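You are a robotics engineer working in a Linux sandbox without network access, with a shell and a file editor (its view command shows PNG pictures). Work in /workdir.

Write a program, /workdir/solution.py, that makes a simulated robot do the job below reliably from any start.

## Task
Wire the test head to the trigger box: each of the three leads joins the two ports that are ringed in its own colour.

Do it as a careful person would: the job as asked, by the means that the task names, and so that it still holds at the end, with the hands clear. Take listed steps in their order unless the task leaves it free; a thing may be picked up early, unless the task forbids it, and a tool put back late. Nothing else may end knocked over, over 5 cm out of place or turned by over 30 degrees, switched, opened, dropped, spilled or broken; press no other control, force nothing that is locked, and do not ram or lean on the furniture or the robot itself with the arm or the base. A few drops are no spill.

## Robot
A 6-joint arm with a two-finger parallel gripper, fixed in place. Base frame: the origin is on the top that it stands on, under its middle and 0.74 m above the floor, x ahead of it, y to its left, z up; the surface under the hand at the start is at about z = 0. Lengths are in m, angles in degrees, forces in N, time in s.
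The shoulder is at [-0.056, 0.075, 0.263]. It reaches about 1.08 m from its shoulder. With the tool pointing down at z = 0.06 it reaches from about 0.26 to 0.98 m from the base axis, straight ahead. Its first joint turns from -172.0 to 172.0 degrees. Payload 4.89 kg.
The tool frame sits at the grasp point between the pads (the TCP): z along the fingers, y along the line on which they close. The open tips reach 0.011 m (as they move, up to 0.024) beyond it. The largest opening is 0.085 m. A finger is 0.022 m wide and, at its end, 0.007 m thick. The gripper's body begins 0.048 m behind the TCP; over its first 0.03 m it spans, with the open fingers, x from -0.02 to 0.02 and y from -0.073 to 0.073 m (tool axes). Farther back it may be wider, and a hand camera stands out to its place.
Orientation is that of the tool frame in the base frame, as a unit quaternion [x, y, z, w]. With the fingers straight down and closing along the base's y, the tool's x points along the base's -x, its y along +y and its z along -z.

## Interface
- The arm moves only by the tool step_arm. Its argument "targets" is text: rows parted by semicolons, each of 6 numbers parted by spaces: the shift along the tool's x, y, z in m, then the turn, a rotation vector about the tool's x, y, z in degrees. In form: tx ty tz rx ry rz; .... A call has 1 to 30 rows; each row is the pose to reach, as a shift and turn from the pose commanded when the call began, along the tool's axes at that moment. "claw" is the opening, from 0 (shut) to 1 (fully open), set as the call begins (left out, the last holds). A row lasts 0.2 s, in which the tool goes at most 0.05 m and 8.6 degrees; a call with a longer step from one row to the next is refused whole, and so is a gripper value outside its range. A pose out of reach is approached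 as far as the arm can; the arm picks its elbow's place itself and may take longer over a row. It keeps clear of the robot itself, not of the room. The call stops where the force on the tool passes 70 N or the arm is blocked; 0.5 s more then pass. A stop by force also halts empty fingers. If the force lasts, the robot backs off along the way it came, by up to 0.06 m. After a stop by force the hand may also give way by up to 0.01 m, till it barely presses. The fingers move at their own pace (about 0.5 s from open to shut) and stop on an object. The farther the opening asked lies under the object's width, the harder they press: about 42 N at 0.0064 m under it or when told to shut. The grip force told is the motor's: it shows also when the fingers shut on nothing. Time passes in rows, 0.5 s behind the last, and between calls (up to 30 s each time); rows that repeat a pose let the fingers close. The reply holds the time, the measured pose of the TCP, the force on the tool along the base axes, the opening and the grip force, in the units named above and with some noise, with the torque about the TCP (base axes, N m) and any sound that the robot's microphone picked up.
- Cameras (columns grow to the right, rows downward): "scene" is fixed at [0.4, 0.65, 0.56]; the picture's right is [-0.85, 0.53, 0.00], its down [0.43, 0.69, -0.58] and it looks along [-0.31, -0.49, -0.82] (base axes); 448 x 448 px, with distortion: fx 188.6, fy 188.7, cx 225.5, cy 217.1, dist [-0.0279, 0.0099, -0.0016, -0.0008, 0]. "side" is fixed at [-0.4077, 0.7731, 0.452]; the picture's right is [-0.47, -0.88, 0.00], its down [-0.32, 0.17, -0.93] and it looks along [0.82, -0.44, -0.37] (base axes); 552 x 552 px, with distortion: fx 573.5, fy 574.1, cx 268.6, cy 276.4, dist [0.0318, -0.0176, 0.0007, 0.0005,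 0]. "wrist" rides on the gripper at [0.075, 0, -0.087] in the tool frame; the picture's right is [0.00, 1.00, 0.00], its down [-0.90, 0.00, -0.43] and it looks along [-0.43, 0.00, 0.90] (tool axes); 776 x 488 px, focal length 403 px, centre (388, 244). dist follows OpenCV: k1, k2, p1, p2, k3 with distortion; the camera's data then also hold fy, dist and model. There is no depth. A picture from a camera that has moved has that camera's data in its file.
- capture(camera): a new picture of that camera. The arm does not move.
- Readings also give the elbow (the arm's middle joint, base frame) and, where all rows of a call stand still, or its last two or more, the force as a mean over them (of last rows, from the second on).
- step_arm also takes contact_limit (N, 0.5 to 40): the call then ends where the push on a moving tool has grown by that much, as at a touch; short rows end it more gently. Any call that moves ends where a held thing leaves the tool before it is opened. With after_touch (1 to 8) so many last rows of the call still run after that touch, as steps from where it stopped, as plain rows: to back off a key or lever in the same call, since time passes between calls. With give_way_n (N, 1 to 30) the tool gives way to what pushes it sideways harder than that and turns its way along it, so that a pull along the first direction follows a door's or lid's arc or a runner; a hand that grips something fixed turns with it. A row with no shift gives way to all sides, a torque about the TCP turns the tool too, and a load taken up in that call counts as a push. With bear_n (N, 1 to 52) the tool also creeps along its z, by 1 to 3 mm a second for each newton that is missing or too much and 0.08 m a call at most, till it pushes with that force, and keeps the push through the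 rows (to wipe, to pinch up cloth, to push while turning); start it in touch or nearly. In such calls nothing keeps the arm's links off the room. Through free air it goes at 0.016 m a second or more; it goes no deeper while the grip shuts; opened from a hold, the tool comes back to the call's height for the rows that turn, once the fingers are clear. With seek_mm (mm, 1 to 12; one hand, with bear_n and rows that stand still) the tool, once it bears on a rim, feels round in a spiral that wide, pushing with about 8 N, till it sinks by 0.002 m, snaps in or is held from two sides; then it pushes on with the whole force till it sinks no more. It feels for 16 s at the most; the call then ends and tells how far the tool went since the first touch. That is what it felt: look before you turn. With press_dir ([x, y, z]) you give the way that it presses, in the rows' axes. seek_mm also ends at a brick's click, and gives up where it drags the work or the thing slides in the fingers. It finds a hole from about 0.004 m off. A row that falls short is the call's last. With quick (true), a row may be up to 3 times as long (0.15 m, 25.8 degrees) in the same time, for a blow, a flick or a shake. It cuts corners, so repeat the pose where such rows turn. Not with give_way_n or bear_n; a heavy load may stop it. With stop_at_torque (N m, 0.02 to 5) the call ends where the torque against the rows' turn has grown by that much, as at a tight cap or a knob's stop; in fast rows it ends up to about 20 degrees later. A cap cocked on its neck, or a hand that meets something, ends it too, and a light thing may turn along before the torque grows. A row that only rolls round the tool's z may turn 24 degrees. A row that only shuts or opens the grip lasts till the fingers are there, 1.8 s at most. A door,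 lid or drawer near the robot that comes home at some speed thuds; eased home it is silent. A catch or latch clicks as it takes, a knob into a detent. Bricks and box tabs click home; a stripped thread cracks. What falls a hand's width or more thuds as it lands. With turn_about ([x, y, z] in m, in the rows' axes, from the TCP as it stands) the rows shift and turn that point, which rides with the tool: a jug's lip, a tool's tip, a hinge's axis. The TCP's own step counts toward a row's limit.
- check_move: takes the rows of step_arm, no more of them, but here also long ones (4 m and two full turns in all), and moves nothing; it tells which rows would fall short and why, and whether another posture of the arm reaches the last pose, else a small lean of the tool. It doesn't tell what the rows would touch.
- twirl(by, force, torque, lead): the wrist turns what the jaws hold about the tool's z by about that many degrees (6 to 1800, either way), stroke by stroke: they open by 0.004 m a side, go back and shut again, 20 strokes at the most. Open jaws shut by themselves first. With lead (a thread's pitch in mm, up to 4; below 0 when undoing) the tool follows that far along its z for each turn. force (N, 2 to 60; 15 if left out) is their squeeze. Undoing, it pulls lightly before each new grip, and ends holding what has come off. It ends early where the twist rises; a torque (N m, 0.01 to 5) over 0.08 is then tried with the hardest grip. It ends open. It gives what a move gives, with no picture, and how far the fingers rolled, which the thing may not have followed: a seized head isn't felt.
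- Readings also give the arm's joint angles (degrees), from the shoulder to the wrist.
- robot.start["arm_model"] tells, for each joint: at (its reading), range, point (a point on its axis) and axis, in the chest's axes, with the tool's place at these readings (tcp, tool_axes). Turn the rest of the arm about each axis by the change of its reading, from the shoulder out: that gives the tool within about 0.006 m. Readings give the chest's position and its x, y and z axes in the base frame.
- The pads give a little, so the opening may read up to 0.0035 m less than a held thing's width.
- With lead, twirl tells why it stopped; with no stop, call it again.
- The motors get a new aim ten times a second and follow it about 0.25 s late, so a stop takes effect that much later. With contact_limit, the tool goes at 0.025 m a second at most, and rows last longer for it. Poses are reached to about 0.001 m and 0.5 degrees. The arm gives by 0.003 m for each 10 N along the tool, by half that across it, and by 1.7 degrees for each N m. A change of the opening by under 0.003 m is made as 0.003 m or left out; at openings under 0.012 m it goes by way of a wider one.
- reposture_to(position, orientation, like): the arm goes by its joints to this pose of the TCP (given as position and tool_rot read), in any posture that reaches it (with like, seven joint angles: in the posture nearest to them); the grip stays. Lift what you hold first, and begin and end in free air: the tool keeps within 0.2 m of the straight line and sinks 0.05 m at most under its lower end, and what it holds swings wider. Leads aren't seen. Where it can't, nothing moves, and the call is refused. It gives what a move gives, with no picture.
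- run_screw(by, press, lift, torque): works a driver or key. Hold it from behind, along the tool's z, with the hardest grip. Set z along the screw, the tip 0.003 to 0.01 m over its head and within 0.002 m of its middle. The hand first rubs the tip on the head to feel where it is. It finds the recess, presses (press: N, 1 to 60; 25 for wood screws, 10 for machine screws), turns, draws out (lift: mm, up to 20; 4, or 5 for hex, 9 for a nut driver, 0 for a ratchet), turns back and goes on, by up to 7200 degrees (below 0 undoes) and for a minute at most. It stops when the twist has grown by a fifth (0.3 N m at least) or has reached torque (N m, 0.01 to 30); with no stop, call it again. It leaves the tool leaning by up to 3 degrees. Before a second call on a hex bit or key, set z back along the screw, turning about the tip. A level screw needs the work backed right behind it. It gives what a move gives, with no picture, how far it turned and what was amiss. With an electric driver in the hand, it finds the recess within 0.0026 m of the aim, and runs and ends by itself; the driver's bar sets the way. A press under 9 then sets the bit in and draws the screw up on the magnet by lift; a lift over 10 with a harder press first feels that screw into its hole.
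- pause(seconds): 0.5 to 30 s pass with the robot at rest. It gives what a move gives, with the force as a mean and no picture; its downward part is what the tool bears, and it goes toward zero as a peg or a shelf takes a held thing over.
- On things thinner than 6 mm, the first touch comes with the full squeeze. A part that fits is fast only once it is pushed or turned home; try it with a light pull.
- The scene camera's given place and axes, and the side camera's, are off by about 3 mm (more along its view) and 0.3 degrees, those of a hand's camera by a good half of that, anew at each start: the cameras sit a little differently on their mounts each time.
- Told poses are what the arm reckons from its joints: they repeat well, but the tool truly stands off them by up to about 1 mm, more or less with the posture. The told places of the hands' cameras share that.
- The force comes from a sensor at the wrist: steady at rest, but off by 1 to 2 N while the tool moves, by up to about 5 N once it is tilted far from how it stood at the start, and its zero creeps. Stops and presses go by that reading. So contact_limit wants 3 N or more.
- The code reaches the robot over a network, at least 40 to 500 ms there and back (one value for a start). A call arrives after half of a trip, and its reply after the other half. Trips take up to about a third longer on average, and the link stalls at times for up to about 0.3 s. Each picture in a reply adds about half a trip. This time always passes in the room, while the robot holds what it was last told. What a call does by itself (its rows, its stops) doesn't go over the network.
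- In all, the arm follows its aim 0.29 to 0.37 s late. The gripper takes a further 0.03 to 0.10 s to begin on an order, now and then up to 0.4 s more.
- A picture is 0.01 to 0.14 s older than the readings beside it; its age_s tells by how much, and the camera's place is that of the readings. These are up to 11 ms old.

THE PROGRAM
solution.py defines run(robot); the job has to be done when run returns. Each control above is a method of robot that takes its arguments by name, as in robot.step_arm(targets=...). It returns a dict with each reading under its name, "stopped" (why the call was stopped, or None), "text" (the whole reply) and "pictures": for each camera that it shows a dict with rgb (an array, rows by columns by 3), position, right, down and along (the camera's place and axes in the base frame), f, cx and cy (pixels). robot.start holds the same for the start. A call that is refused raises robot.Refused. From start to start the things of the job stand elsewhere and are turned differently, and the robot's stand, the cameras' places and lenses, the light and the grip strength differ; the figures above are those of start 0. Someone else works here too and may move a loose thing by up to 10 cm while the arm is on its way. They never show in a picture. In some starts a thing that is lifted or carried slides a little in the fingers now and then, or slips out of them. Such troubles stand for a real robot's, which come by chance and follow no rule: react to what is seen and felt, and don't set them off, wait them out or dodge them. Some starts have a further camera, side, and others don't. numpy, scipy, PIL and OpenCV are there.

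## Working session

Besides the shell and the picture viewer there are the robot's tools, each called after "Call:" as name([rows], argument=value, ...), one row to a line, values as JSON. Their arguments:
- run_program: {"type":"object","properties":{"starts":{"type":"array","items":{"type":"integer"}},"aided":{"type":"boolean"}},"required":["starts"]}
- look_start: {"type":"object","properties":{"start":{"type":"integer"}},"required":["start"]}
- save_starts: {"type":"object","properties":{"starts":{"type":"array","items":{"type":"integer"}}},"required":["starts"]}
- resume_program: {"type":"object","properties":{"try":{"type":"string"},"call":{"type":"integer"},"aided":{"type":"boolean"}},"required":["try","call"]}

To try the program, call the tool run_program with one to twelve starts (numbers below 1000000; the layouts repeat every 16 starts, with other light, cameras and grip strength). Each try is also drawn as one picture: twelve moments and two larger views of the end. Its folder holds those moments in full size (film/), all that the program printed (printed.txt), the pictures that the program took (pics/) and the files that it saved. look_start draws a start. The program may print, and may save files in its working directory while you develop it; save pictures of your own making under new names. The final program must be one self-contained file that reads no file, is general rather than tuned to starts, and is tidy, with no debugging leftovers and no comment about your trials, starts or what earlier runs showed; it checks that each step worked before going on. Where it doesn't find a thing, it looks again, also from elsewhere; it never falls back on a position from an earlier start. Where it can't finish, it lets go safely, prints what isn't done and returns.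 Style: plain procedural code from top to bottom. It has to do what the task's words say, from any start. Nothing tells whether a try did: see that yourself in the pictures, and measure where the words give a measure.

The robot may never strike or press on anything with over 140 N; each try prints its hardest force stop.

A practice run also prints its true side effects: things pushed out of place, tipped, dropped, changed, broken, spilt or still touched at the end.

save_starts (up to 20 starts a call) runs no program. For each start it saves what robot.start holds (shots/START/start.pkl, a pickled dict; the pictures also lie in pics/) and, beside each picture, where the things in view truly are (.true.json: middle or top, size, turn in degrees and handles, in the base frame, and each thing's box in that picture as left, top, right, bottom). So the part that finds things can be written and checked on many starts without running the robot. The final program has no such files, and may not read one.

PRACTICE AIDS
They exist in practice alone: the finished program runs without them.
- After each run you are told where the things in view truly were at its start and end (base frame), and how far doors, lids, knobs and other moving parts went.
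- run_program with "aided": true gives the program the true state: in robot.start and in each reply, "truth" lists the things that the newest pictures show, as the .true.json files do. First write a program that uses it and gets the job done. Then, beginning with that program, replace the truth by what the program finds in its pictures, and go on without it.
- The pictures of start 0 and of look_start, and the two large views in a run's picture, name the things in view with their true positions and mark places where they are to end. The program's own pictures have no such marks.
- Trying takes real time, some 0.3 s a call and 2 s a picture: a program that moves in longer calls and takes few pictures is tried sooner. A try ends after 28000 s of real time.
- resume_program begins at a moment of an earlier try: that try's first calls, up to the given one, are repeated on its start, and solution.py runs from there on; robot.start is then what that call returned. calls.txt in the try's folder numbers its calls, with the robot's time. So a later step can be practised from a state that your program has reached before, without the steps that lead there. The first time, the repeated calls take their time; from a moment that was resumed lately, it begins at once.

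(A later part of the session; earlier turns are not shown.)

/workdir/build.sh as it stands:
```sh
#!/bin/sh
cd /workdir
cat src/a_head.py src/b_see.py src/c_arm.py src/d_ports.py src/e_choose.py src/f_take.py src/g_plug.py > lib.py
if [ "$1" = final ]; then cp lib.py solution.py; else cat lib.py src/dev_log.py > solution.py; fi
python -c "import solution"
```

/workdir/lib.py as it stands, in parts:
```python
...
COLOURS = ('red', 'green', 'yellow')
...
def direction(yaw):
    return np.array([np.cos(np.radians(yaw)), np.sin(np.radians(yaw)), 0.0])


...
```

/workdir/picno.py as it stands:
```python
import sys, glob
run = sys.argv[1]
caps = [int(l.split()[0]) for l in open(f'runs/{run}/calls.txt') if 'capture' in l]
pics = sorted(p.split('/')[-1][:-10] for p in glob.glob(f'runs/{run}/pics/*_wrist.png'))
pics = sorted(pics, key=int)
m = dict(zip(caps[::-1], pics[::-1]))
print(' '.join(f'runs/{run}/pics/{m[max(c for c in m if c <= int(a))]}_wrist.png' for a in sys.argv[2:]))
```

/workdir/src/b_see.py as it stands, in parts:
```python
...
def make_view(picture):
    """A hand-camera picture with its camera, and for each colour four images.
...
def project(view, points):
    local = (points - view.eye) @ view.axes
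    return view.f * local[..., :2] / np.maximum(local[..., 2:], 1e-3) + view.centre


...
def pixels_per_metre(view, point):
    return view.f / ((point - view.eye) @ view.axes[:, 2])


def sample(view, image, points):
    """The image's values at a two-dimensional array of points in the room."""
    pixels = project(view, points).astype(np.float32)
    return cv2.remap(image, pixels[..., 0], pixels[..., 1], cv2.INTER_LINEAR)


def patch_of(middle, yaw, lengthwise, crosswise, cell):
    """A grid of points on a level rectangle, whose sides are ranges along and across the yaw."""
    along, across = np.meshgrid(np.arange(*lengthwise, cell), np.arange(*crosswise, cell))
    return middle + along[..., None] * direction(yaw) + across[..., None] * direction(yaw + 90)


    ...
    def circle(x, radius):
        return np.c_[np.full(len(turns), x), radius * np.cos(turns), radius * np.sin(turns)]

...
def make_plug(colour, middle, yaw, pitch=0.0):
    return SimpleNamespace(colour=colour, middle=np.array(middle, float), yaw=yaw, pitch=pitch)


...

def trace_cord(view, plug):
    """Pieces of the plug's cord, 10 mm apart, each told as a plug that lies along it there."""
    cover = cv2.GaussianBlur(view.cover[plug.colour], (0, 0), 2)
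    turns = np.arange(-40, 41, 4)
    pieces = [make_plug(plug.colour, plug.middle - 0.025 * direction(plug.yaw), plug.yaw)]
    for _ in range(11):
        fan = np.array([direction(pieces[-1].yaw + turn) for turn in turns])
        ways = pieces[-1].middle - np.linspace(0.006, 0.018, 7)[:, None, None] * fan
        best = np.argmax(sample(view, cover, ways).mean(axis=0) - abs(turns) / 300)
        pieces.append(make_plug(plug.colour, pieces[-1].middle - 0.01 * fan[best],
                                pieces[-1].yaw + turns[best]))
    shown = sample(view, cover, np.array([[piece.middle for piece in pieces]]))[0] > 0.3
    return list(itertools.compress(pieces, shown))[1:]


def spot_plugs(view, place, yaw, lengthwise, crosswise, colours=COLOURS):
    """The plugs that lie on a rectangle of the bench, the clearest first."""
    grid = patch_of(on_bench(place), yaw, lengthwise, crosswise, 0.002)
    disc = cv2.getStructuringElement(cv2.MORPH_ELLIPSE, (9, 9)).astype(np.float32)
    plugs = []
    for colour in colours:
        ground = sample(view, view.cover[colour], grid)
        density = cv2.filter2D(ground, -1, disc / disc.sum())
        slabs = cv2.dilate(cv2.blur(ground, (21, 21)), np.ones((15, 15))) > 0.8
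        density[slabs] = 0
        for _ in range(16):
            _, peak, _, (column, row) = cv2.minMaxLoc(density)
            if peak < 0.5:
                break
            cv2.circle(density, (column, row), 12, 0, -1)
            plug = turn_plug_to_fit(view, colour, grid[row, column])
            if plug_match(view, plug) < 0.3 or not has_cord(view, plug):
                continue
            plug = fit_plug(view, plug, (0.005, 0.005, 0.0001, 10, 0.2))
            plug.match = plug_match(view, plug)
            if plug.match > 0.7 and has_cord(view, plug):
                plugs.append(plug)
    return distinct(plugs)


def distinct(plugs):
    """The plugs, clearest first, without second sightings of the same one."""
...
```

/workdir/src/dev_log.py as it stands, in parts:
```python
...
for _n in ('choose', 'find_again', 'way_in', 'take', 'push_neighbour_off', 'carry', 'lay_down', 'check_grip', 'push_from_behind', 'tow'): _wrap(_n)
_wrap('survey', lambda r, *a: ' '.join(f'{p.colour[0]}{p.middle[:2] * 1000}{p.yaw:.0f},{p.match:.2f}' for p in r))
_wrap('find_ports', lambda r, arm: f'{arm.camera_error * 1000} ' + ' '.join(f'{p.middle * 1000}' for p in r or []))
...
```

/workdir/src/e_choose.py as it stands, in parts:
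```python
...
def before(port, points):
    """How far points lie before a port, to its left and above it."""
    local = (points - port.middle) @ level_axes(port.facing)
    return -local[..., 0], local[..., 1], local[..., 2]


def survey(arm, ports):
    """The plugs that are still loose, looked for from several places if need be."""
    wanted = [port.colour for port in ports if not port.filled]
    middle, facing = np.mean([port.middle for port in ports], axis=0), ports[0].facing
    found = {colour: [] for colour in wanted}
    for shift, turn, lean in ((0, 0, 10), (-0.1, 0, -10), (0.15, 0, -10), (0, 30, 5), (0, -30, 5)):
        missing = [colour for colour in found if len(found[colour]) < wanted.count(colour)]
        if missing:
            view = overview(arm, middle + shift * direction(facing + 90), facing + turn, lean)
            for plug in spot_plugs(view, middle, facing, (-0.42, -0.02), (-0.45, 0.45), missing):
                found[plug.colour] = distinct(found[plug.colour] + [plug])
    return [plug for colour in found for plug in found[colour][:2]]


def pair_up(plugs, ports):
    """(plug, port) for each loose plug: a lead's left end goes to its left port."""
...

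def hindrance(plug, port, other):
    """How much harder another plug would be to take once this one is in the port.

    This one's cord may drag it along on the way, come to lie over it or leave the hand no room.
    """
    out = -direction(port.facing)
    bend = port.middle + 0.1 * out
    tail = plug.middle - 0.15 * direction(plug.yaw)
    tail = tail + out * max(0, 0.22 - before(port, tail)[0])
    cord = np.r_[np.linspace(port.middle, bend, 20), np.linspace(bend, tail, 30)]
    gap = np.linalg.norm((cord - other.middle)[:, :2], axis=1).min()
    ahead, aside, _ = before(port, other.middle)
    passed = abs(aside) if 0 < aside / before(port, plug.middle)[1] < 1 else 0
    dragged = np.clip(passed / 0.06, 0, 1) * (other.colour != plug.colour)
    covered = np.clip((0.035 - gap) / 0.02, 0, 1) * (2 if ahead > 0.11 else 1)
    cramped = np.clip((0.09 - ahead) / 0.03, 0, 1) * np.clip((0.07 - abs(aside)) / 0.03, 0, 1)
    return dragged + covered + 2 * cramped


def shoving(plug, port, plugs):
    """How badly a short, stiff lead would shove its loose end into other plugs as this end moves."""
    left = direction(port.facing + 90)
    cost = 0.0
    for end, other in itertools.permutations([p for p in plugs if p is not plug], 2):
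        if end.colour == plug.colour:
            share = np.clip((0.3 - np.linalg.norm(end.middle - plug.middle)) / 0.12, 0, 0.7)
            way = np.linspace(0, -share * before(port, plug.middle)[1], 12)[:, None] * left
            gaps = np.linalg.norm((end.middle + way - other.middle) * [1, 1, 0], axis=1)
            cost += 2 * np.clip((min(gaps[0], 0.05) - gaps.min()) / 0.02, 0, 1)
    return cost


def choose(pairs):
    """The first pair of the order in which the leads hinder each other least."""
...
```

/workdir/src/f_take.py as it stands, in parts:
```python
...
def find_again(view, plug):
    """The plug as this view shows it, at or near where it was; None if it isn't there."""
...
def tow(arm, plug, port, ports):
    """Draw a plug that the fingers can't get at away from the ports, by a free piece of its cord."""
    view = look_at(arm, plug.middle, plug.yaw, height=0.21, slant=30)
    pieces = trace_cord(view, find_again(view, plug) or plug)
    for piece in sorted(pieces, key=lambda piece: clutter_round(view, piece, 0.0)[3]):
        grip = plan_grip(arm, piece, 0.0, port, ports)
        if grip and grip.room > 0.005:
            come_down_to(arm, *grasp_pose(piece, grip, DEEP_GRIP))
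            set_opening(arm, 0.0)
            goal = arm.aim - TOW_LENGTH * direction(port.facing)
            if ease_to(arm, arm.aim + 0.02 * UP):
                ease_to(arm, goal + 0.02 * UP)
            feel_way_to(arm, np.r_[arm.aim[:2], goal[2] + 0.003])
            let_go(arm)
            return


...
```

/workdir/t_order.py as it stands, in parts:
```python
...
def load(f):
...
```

View /workdir/v/a.png

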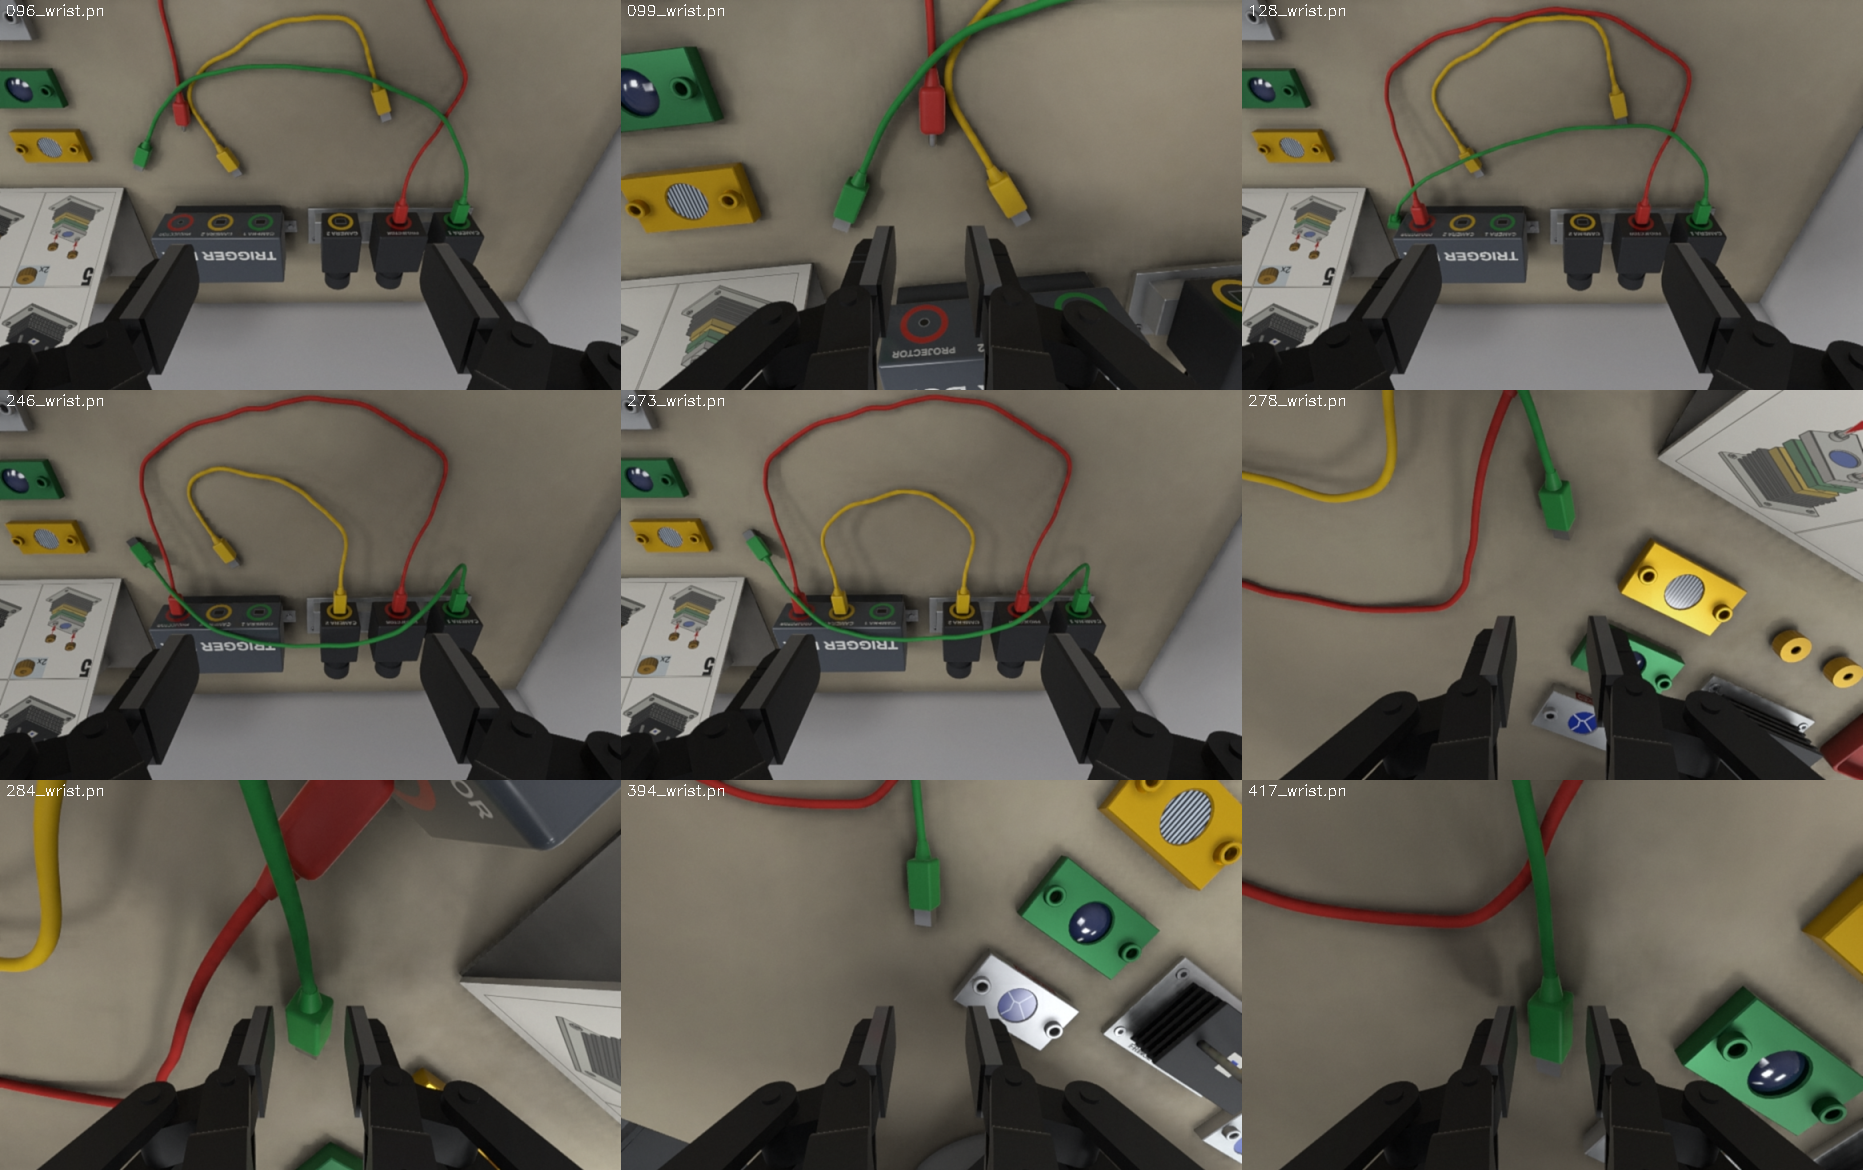

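```bash
cd /workdir && cp -r src src_bak_027 && python - <<'EOF'
def sub(path, old, new):
    s = open(path).read()
    assert s.count(old) == 1, (path, old, s.count(old))
    open(path, 'w').write(s.replace(old, new))
def between(path, start, end, new):
    s = open(path).read()
    a, b = s.index(start), s.index(end)
    open(path, 'w').write(s[:a] + new + s[b:])

between('src/b_see.py', 'def trace_cord', 'def spot_plugs', '''def trace_cord(view, plug, length):
    """Pieces of the plug's cord, 10 mm apart, each told as a plug that lies along it there."""
    own = cv2.GaussianBlur(view.cover[plug.colour], (0, 0), 0.0015 * pixels_per_metre(view, plug.middle))
    cord = own + 0.3 * view.others[plug.colour] * (1 - own)
    turns = np.arange(-39, 40, 3)
    pieces = [make_plug(plug.colour, plug.middle - 0.015 * direction(plug.yaw), plug.yaw)]
    while len(pieces) <= length / 0.01:
        fan = np.array([direction(pieces[-1].yaw + turn) for turn in turns])
        ways = pieces[-1].middle - np.linspace(0.006, 0.02, 8)[:, None, None] * fan
        scores = sample(view, cord, ways).mean(axis=0) - abs(turns) / 200
        best = np.argmax(scores)
        if scores[best] < 0.2:
            break
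        pieces.append(make_plug(plug.colour, pieces[-1].middle - 0.01 * fan[best],
                                pieces[-1].yaw + turns[best]))
    return pieces[1:]


def leads_on(view, plug):
    """The colours of the leads that cross over the plug's cord, as far as the view shows it."""
    colours = set()
    for piece in trace_cord(view, plug, 0.25):
        grid = patch_of(piece.middle, piece.yaw, (0, 0.01), (-0.004, 0.0041), 0.001)
        widths = {colour: sample(view, view.cover[colour], grid).sum(axis=0) for colour in COLOURS}
        cut = widths[plug.colour] < 1.5
        colours |= {colour for colour in COLOURS if (widths[colour][cut] > 3).any()}
    return colours


''')
sub('src/f_take.py', "pieces = trace_cord(view, find_again(view, plug) or plug)", "pieces = trace_cord(view, find_again(view, plug) or plug, 0.12)[2:]")
sub('src/e_choose.py', '''                found[plug.colour] = distinct(''', '''                plug.under = leads_on(view, plug)
                found[plug.colour] = distinct(''')
EOF
./build.sh; sed -n 1,40p geo.py | head -30
cat > t_under.py <<'EOF'
import sys, re, glob, json, subprocess, cv2, numpy as np, lib, geo
from t_order_load import load
def views(run, which):
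    L = open(f'runs/{run}/log.txt').read().split('\n')
    sv = [l for l in L if ' survey ' in l]
    for w in which:
        n = sv[w].split()[0][1:]
        f = subprocess.check_output(['python', 'picno.py', run, n]).decode().strip()[:-4]
        yield f
ims = []
for arg in sys.argv[1:]:
    run, w = arg.split(':')
    run = glob.glob('runs/' + run)[0][5:]
    ports, _, _ = load(f'runs/{run}/log.txt')
    for f in views(run, [int(x) for x in w.split(',')]):
        c = geo.load(f); v = lib.make_view(c)
        mid = np.mean([p.middle for p in ports], 0)
        plugs = lib.spot_plugs(v, mid, ports[0].facing, (-0.42, -0.02), (-0.45, 0.45))
        im = cv2.resize(c['rgb'][:300, 60:716, ::-1].copy(), None, fx=1.4, fy=1.4, interpolation=cv2.INTER_CUBIC)
        P = lambda p: tuple(int(x) for x in (lib.project(v, p) - [60, 0] + .5) * 1.4)
        for p in plugs:
            for q in lib.trace_cord(v, p, 0.25): cv2.circle(im, P(q.middle), 1, (255, 0, 0), -1)
            cv2.putText(im, ''.join(sorted(c[0] for c in lib.leads_on(v, p))) or '-', tuple(np.add(P(p.middle), (12, 5))), 0, .7, (255, 255, 255), 2)
        cv2.putText(im, run + ' ' + f[-9:-6], (5, 410), 0, .5, (255, 255, 255), 1); ims.append(im)
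while len(ims) % 2: ims.append(ims[0] * 0)
cv2.imwrite('v/a.png', np.vstack([np.hstack(ims[i:i + 2]) for i in range(0, len(ims), 2)]))
EOF
sed -n '1,11p' t_order.py > t_order_load.py; python t_under.py '027*125:0,2' '024*116:0,2' '024*122:0' '024*119:0' '024*112:0' '024*117:0'
```

```text
import numpy as np, cv2, pickle, json
from scipy.spatial.transform import Rotation as Rot
def axes(c):
    M = np.array([c['right'], c['down'], c['along']], float).T
    u, _, vt = np.linalg.svd(M); return u @ vt
def proj(c, P):
    q = (np.asarray(P, float) - c['position']) @ axes(c)
    return np.stack([c['f'] * q[..., 0] / q[..., 2] + c['cx'] - .5, c['f'] * q[..., 1] / q[..., 2] + c['cy'] - .5], -1)
def ray(c, uv):
    uv = np.asarray(uv, float)
    d = np.stack([(uv[..., 0] - c['cx'] + .5) / c['f'], (uv[..., 1] - c['cy'] + .5) / c['f'], np.ones(uv.shape[:-1])], -1) @ axes(c).T
    return d
def onplane(c, uv, n, k):
    d = ray(c, uv); n = np.array(n, float)
    t = (k - np.dot(c['position'], n)) / (d @ n)
    return c['position'] + d * t[..., None]
def tri(obs):
    A = np.zeros((3, 3)); b = np.zeros(3)
    for c, uv in obs:
        d = ray(c, uv); d /= np.linalg.norm(d); M = np.eye(3) - np.outer(d, d); A += M; b += M @ c['position']
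    X = np.linalg.solve(A, b)
    return X, [np.round(proj(c, X) - uv, 1) for c, uv in obs]
def load(p):
    c = json.load(open(p + '.json')); c = {k: (np.array(v) if isinstance(v, list) else v) for k, v in c.items()}
    c['rgb'] = cv2.imread(p + '.png')[:, :, ::-1].copy(); return c
def rect(c, o, ex, ey, w, h, res=0.0001):
    a, b = np.meshgrid(np.arange(-w/2, w/2, res), np.arange(-h/2, h/2, res))
    P = np.array(o) + a[..., None] * np.array(ex) + b[..., None] * np.array(ey)
    uv = proj(c, P).astype(np.float32)
    return cv2.remap(c['rgb'], uv[..., 0], uv[..., 1], cv2.INTER_CUBIC)
```

View /workdir/v/a.png

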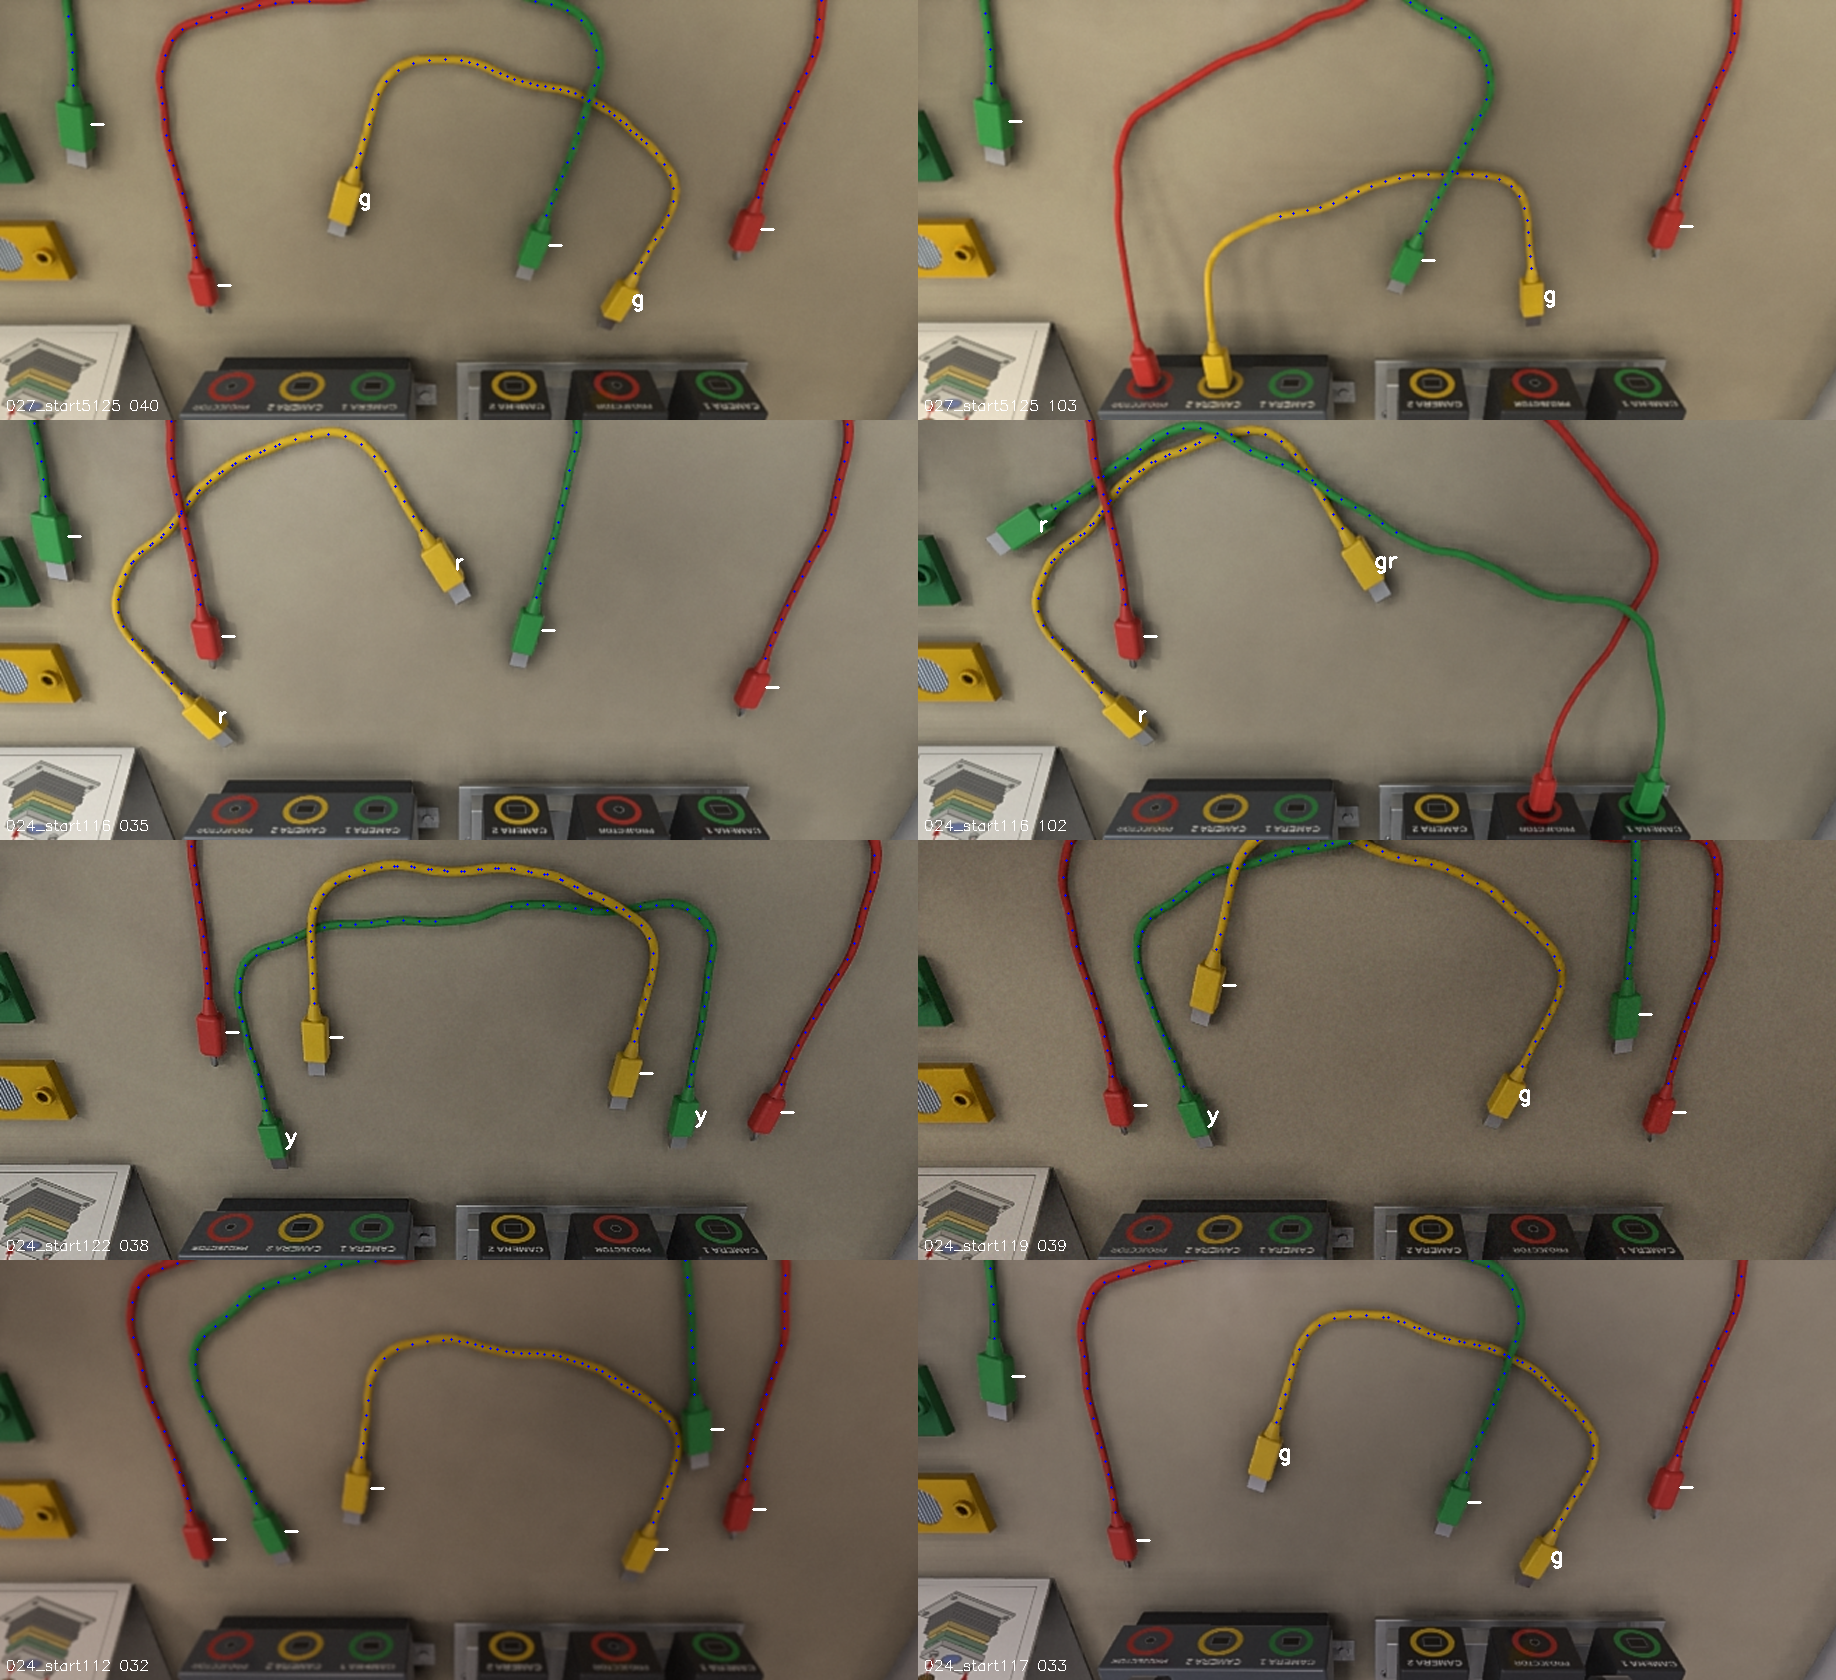

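```bash
cd /workdir && python - <<'EOF'
def sub(path, old, new):
    s = open(path).read()
    assert s.count(old) == 1, (path, old, s.count(old))
    open(path, 'w').write(s.replace(old, new))
def between(path, start, end, new):
    s = open(path).read()
    a, b = s.index(start), s.index(end)
    open(path, 'w').write(s[:a] + new + s[b:])

between('src/b_see.py', 'def leads_on', 'def spot_plugs', '''def leads_on(view, plug):
    """(colour, place) of each lead that crosses over the plug's cord, as far as the view shows."""
    crossings = []
    for piece in trace_cord(view, plug, 0.25):
        grid = patch_of(piece.middle, piece.yaw, (0, 0.01), (-0.004, 0.0041), 0.001)
        widths = {colour: sample(view, view.cover[colour], grid).sum(axis=0) for colour in COLOURS}
        cut = widths[plug.colour] < 1.5
        crossings += [(colour, piece.middle) for colour in COLOURS if (widths[colour][cut] > 3).any()]
    return crossings


''')
between('src/e_choose.py', 'def hindrance', 'def shoving', '''def lies_on(upper, lower):
    """From 0 to 1: how near to both plugs the upper one's lead crosses over the lower one's."""
    def nearness(plug, place):
        return np.clip((0.3 - np.linalg.norm(plug.middle - place)) / 0.2, 0, 1)

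    return max([nearness(upper, place) * nearness(lower, place)
                for colour, place in lower.under if colour == upper.colour], default=0)


def hindrance(plug, port, other):
    """How much harder another plug would be to take once this one is in the port.

    This one's cord may lift it or drag it along, come to lie over it, or leave the hand no room.
    """
    out = -direction(port.facing)
    bend = port.middle + 0.1 * out
    tail = plug.middle - 0.15 * direction(plug.yaw)
    tail = tail + out * max(0, 0.22 - before(port, tail)[0])
    cord = np.r_[np.linspace(port.middle, bend, 20), np.linspace(bend, tail, 30)]
    gap = np.linalg.norm((cord - other.middle)[:, :2], axis=1).min()
    ahead, aside, _ = before(port, other.middle)
    passed = other.colour != plug.colour and 0 < aside / before(port, plug.middle)[1] < 1
    dragged = np.clip(abs(aside) / 0.06, 0, 1) if passed and not lies_on(plug, other) else 0
    covered = np.clip((0.035 - gap) / 0.02, 0, 1) * (2 if ahead > 0.11 else 1)
    cramped = np.clip((0.09 - ahead) / 0.03, 0, 1) * np.clip((0.07 - abs(aside)) / 0.03, 0, 1)
    return 3 * lies_on(other, plug) + dragged + covered + 2 * cramped


''')
s = open('src/dev_log.py').read()
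s = s.replace('''{p.match:.2f}' for p in r))''', '''{p.match:.2f}' + '/' * bool(p.under) + ''.join(sorted({c[0] for c, _ in p.under})) for p in r))''')
open('src/dev_log.py', 'w').write(s)
EOF
./build.sh
cat > t_order2.py <<'EOF'
import sys, re, glob, subprocess, numpy as np, lib, geo
from t_order_load import load
runs = {}
for d in sorted(glob.glob('runs/024_*') + glob.glob('runs/027_*')): runs[int(d.split('start')[1]) % 16] = d[5:]
for k in sorted(runs):
    run = runs[k]
    ports, _, old = load(f'runs/{run}/log.txt')
    n = next(l for l in open(f'runs/{run}/log.txt') if ' survey ' in l).split()[0][1:]
    f = subprocess.check_output(['python', 'picno.py', run, n]).decode().strip()[:-4]
    v = lib.make_view(geo.load(f))
    plugs = lib.spot_plugs(v, np.mean([p.middle for p in ports], 0), ports[0].facing, (-0.42, -0.02), (-0.45, 0.45))
    for p in plugs: p.under = lib.leads_on(v, p)
    order = []
    while plugs:
        plug, port = lib.choose(lib.pair_up(plugs, ports))
        a, s, _ = lib.before(port, plug.middle)
        order.append(f'{port.colour[0]}{port.side}({a*1000:.0f},{s*1000:.0f}){"".join(sorted({c[0] for c, _ in plug.under}))}'); port.filled = True; plugs = [p for p in plugs if p is not plug]
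    print(k, ' '.join(order), '| old', ' '.join(o[0] + o[-1] for o in old))
EOF
python t_order2.py
```

```text
0 y1(113,47) g1(77,-77) r1(71,-24) y0(62,99) g0(157,-41) r0(97,86) | old y1 g1 r1 y0 g0 r0
1 r0(113,87) r1(104,-15) g0(144,-157) y1(110,27)g g1(131,-201)r y0(96,83)g | old r1 y0 r0 g0 y1 g1
2 y0(47,88) r0(155,29) y1(100,36) g0(102,-111)y g1(103,-159) r1(136,-83) | old y0 r0 g0 y1 g1 r1
3 r0(76,97) g0(77,-43) y1(60,-86) y0(71,-29) g1(47,-88)y r1(151,-7) | old r0 g1 g0 y0 y1 r1
4 r0(85,97) r1(124,-6) g1(193,-198) g0(130,-157) y1(57,-79)r y0(176,-57)r | old r0 r1 g1 g0 y1 y0
5 r1(66,-21) g0(100,-146) y0(53,84)g r0(113,88) y1(137,43)g g1(188,-182) | old r1 y1 g1 y0 r0 g0
6 g1(59,-86) y1(88,4) r1(106,-37) y0(89,62) r0(143,73) g0(68,-39) | old g0 g1 y0 r0 y1 r1
7 g0(154,-33) y1(172,11) g1(74,-70)y r1(82,-16) y0(93,55)g r0(78,93) | old g0 y0 r0 y1 g1 r1
8 g0(44,-35) y1(63,33) g1(76,-80) r1(47,-22) y0(58,89) r0(143,76) | old y1 g1 r1 y0 r0 g0
9 g0(99,-124) y0(59,92)g r0(151,21) y1(48,34)g g1(89,-173) r1(163,-90) | old y0 r0 g0 r1 y1 g1
10 y1(138,19) y0(112,76) g0(77,-33)y r0(80,109) g1(56,-81)y r1(141,2) | old g0 g1 r1 y1 y0 r0
11 g0(72,-34) y1(115,34) g1(131,-75) r1(117,-3) y0(63,84) r0(104,106) | old r1 g0 y1 g1 y0 r0
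12 r0(133,93) g0(98,-124) g1(207,-151) y0(179,-7) y1(49,-21) r1(99,-14) | old r0 g0 y0 y1 r1 g1
13 r0(41,94) g0(71,-120) y1(73,11)g g1(68,-167) r1(143,-4)g y0(174,44)g | old r0 g0 r1 y0 y1 g1 g1 g1 g1 g1 g1 g1 g1
14 r0(169,64) r1(79,-17) g0(150,-125) y1(126,33) g1(180,-162) y0(122,91)g | old r1 y0 r0 g0 y1 g1
15 g0(53,-38) g1(132,-68) y1(55,-26)g r1(73,-10) y0(84,30) r0(130,97) | old g0 g1 y1 r1 y0 r0
```

```bash
cd /workdir && ls && wc -l src/*.py && cat build.sh && ./build.sh && python -c "import ast;ast.parse(open('solution.py').read())"
```

```text
base.py
build.sh
exp_head.py
geo.py
lib.py
lib_old.py
mont.py
odd.sh
ok.py
picno.py
pics
res.sh
runs
shots
solution.py
src
src_bak_021
src_bak_024
src_bak_027
start0
t_cal.py
t_chk.py
t_col.py
t_lay.py
t_order.py
t_order2.py
t_order_load.py
t_prof.py
t_start.py
t_under.py
t_z2.py
t_zoom.py
v
   99 src/a_head.py
  326 src/b_see.py
  124 src/c_arm.py
  118 src/d_ports.py
   19 src/dev_cal.py
   14 src/dev_dbg.py
   78 src/dev_log.py
   14 src/dev_ports.py
   23 src/dev_reach.py
   18 src/dev_resume.py
   87 src/e_choose.py
  241 src/f_take.py
  183 src/g_plug.py
 1344 total
#!/bin/sh
cd /workdir
cat src/a_head.py src/b_see.py src/c_arm.py src/d_ports.py src/e_choose.py src/f_take.py src/g_plug.py > lib.py
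if [ "$1" = final ]; then cp lib.py solution.py; else cat lib.py src/dev_log.py > solution.py; fi
python -c "import solution"
```

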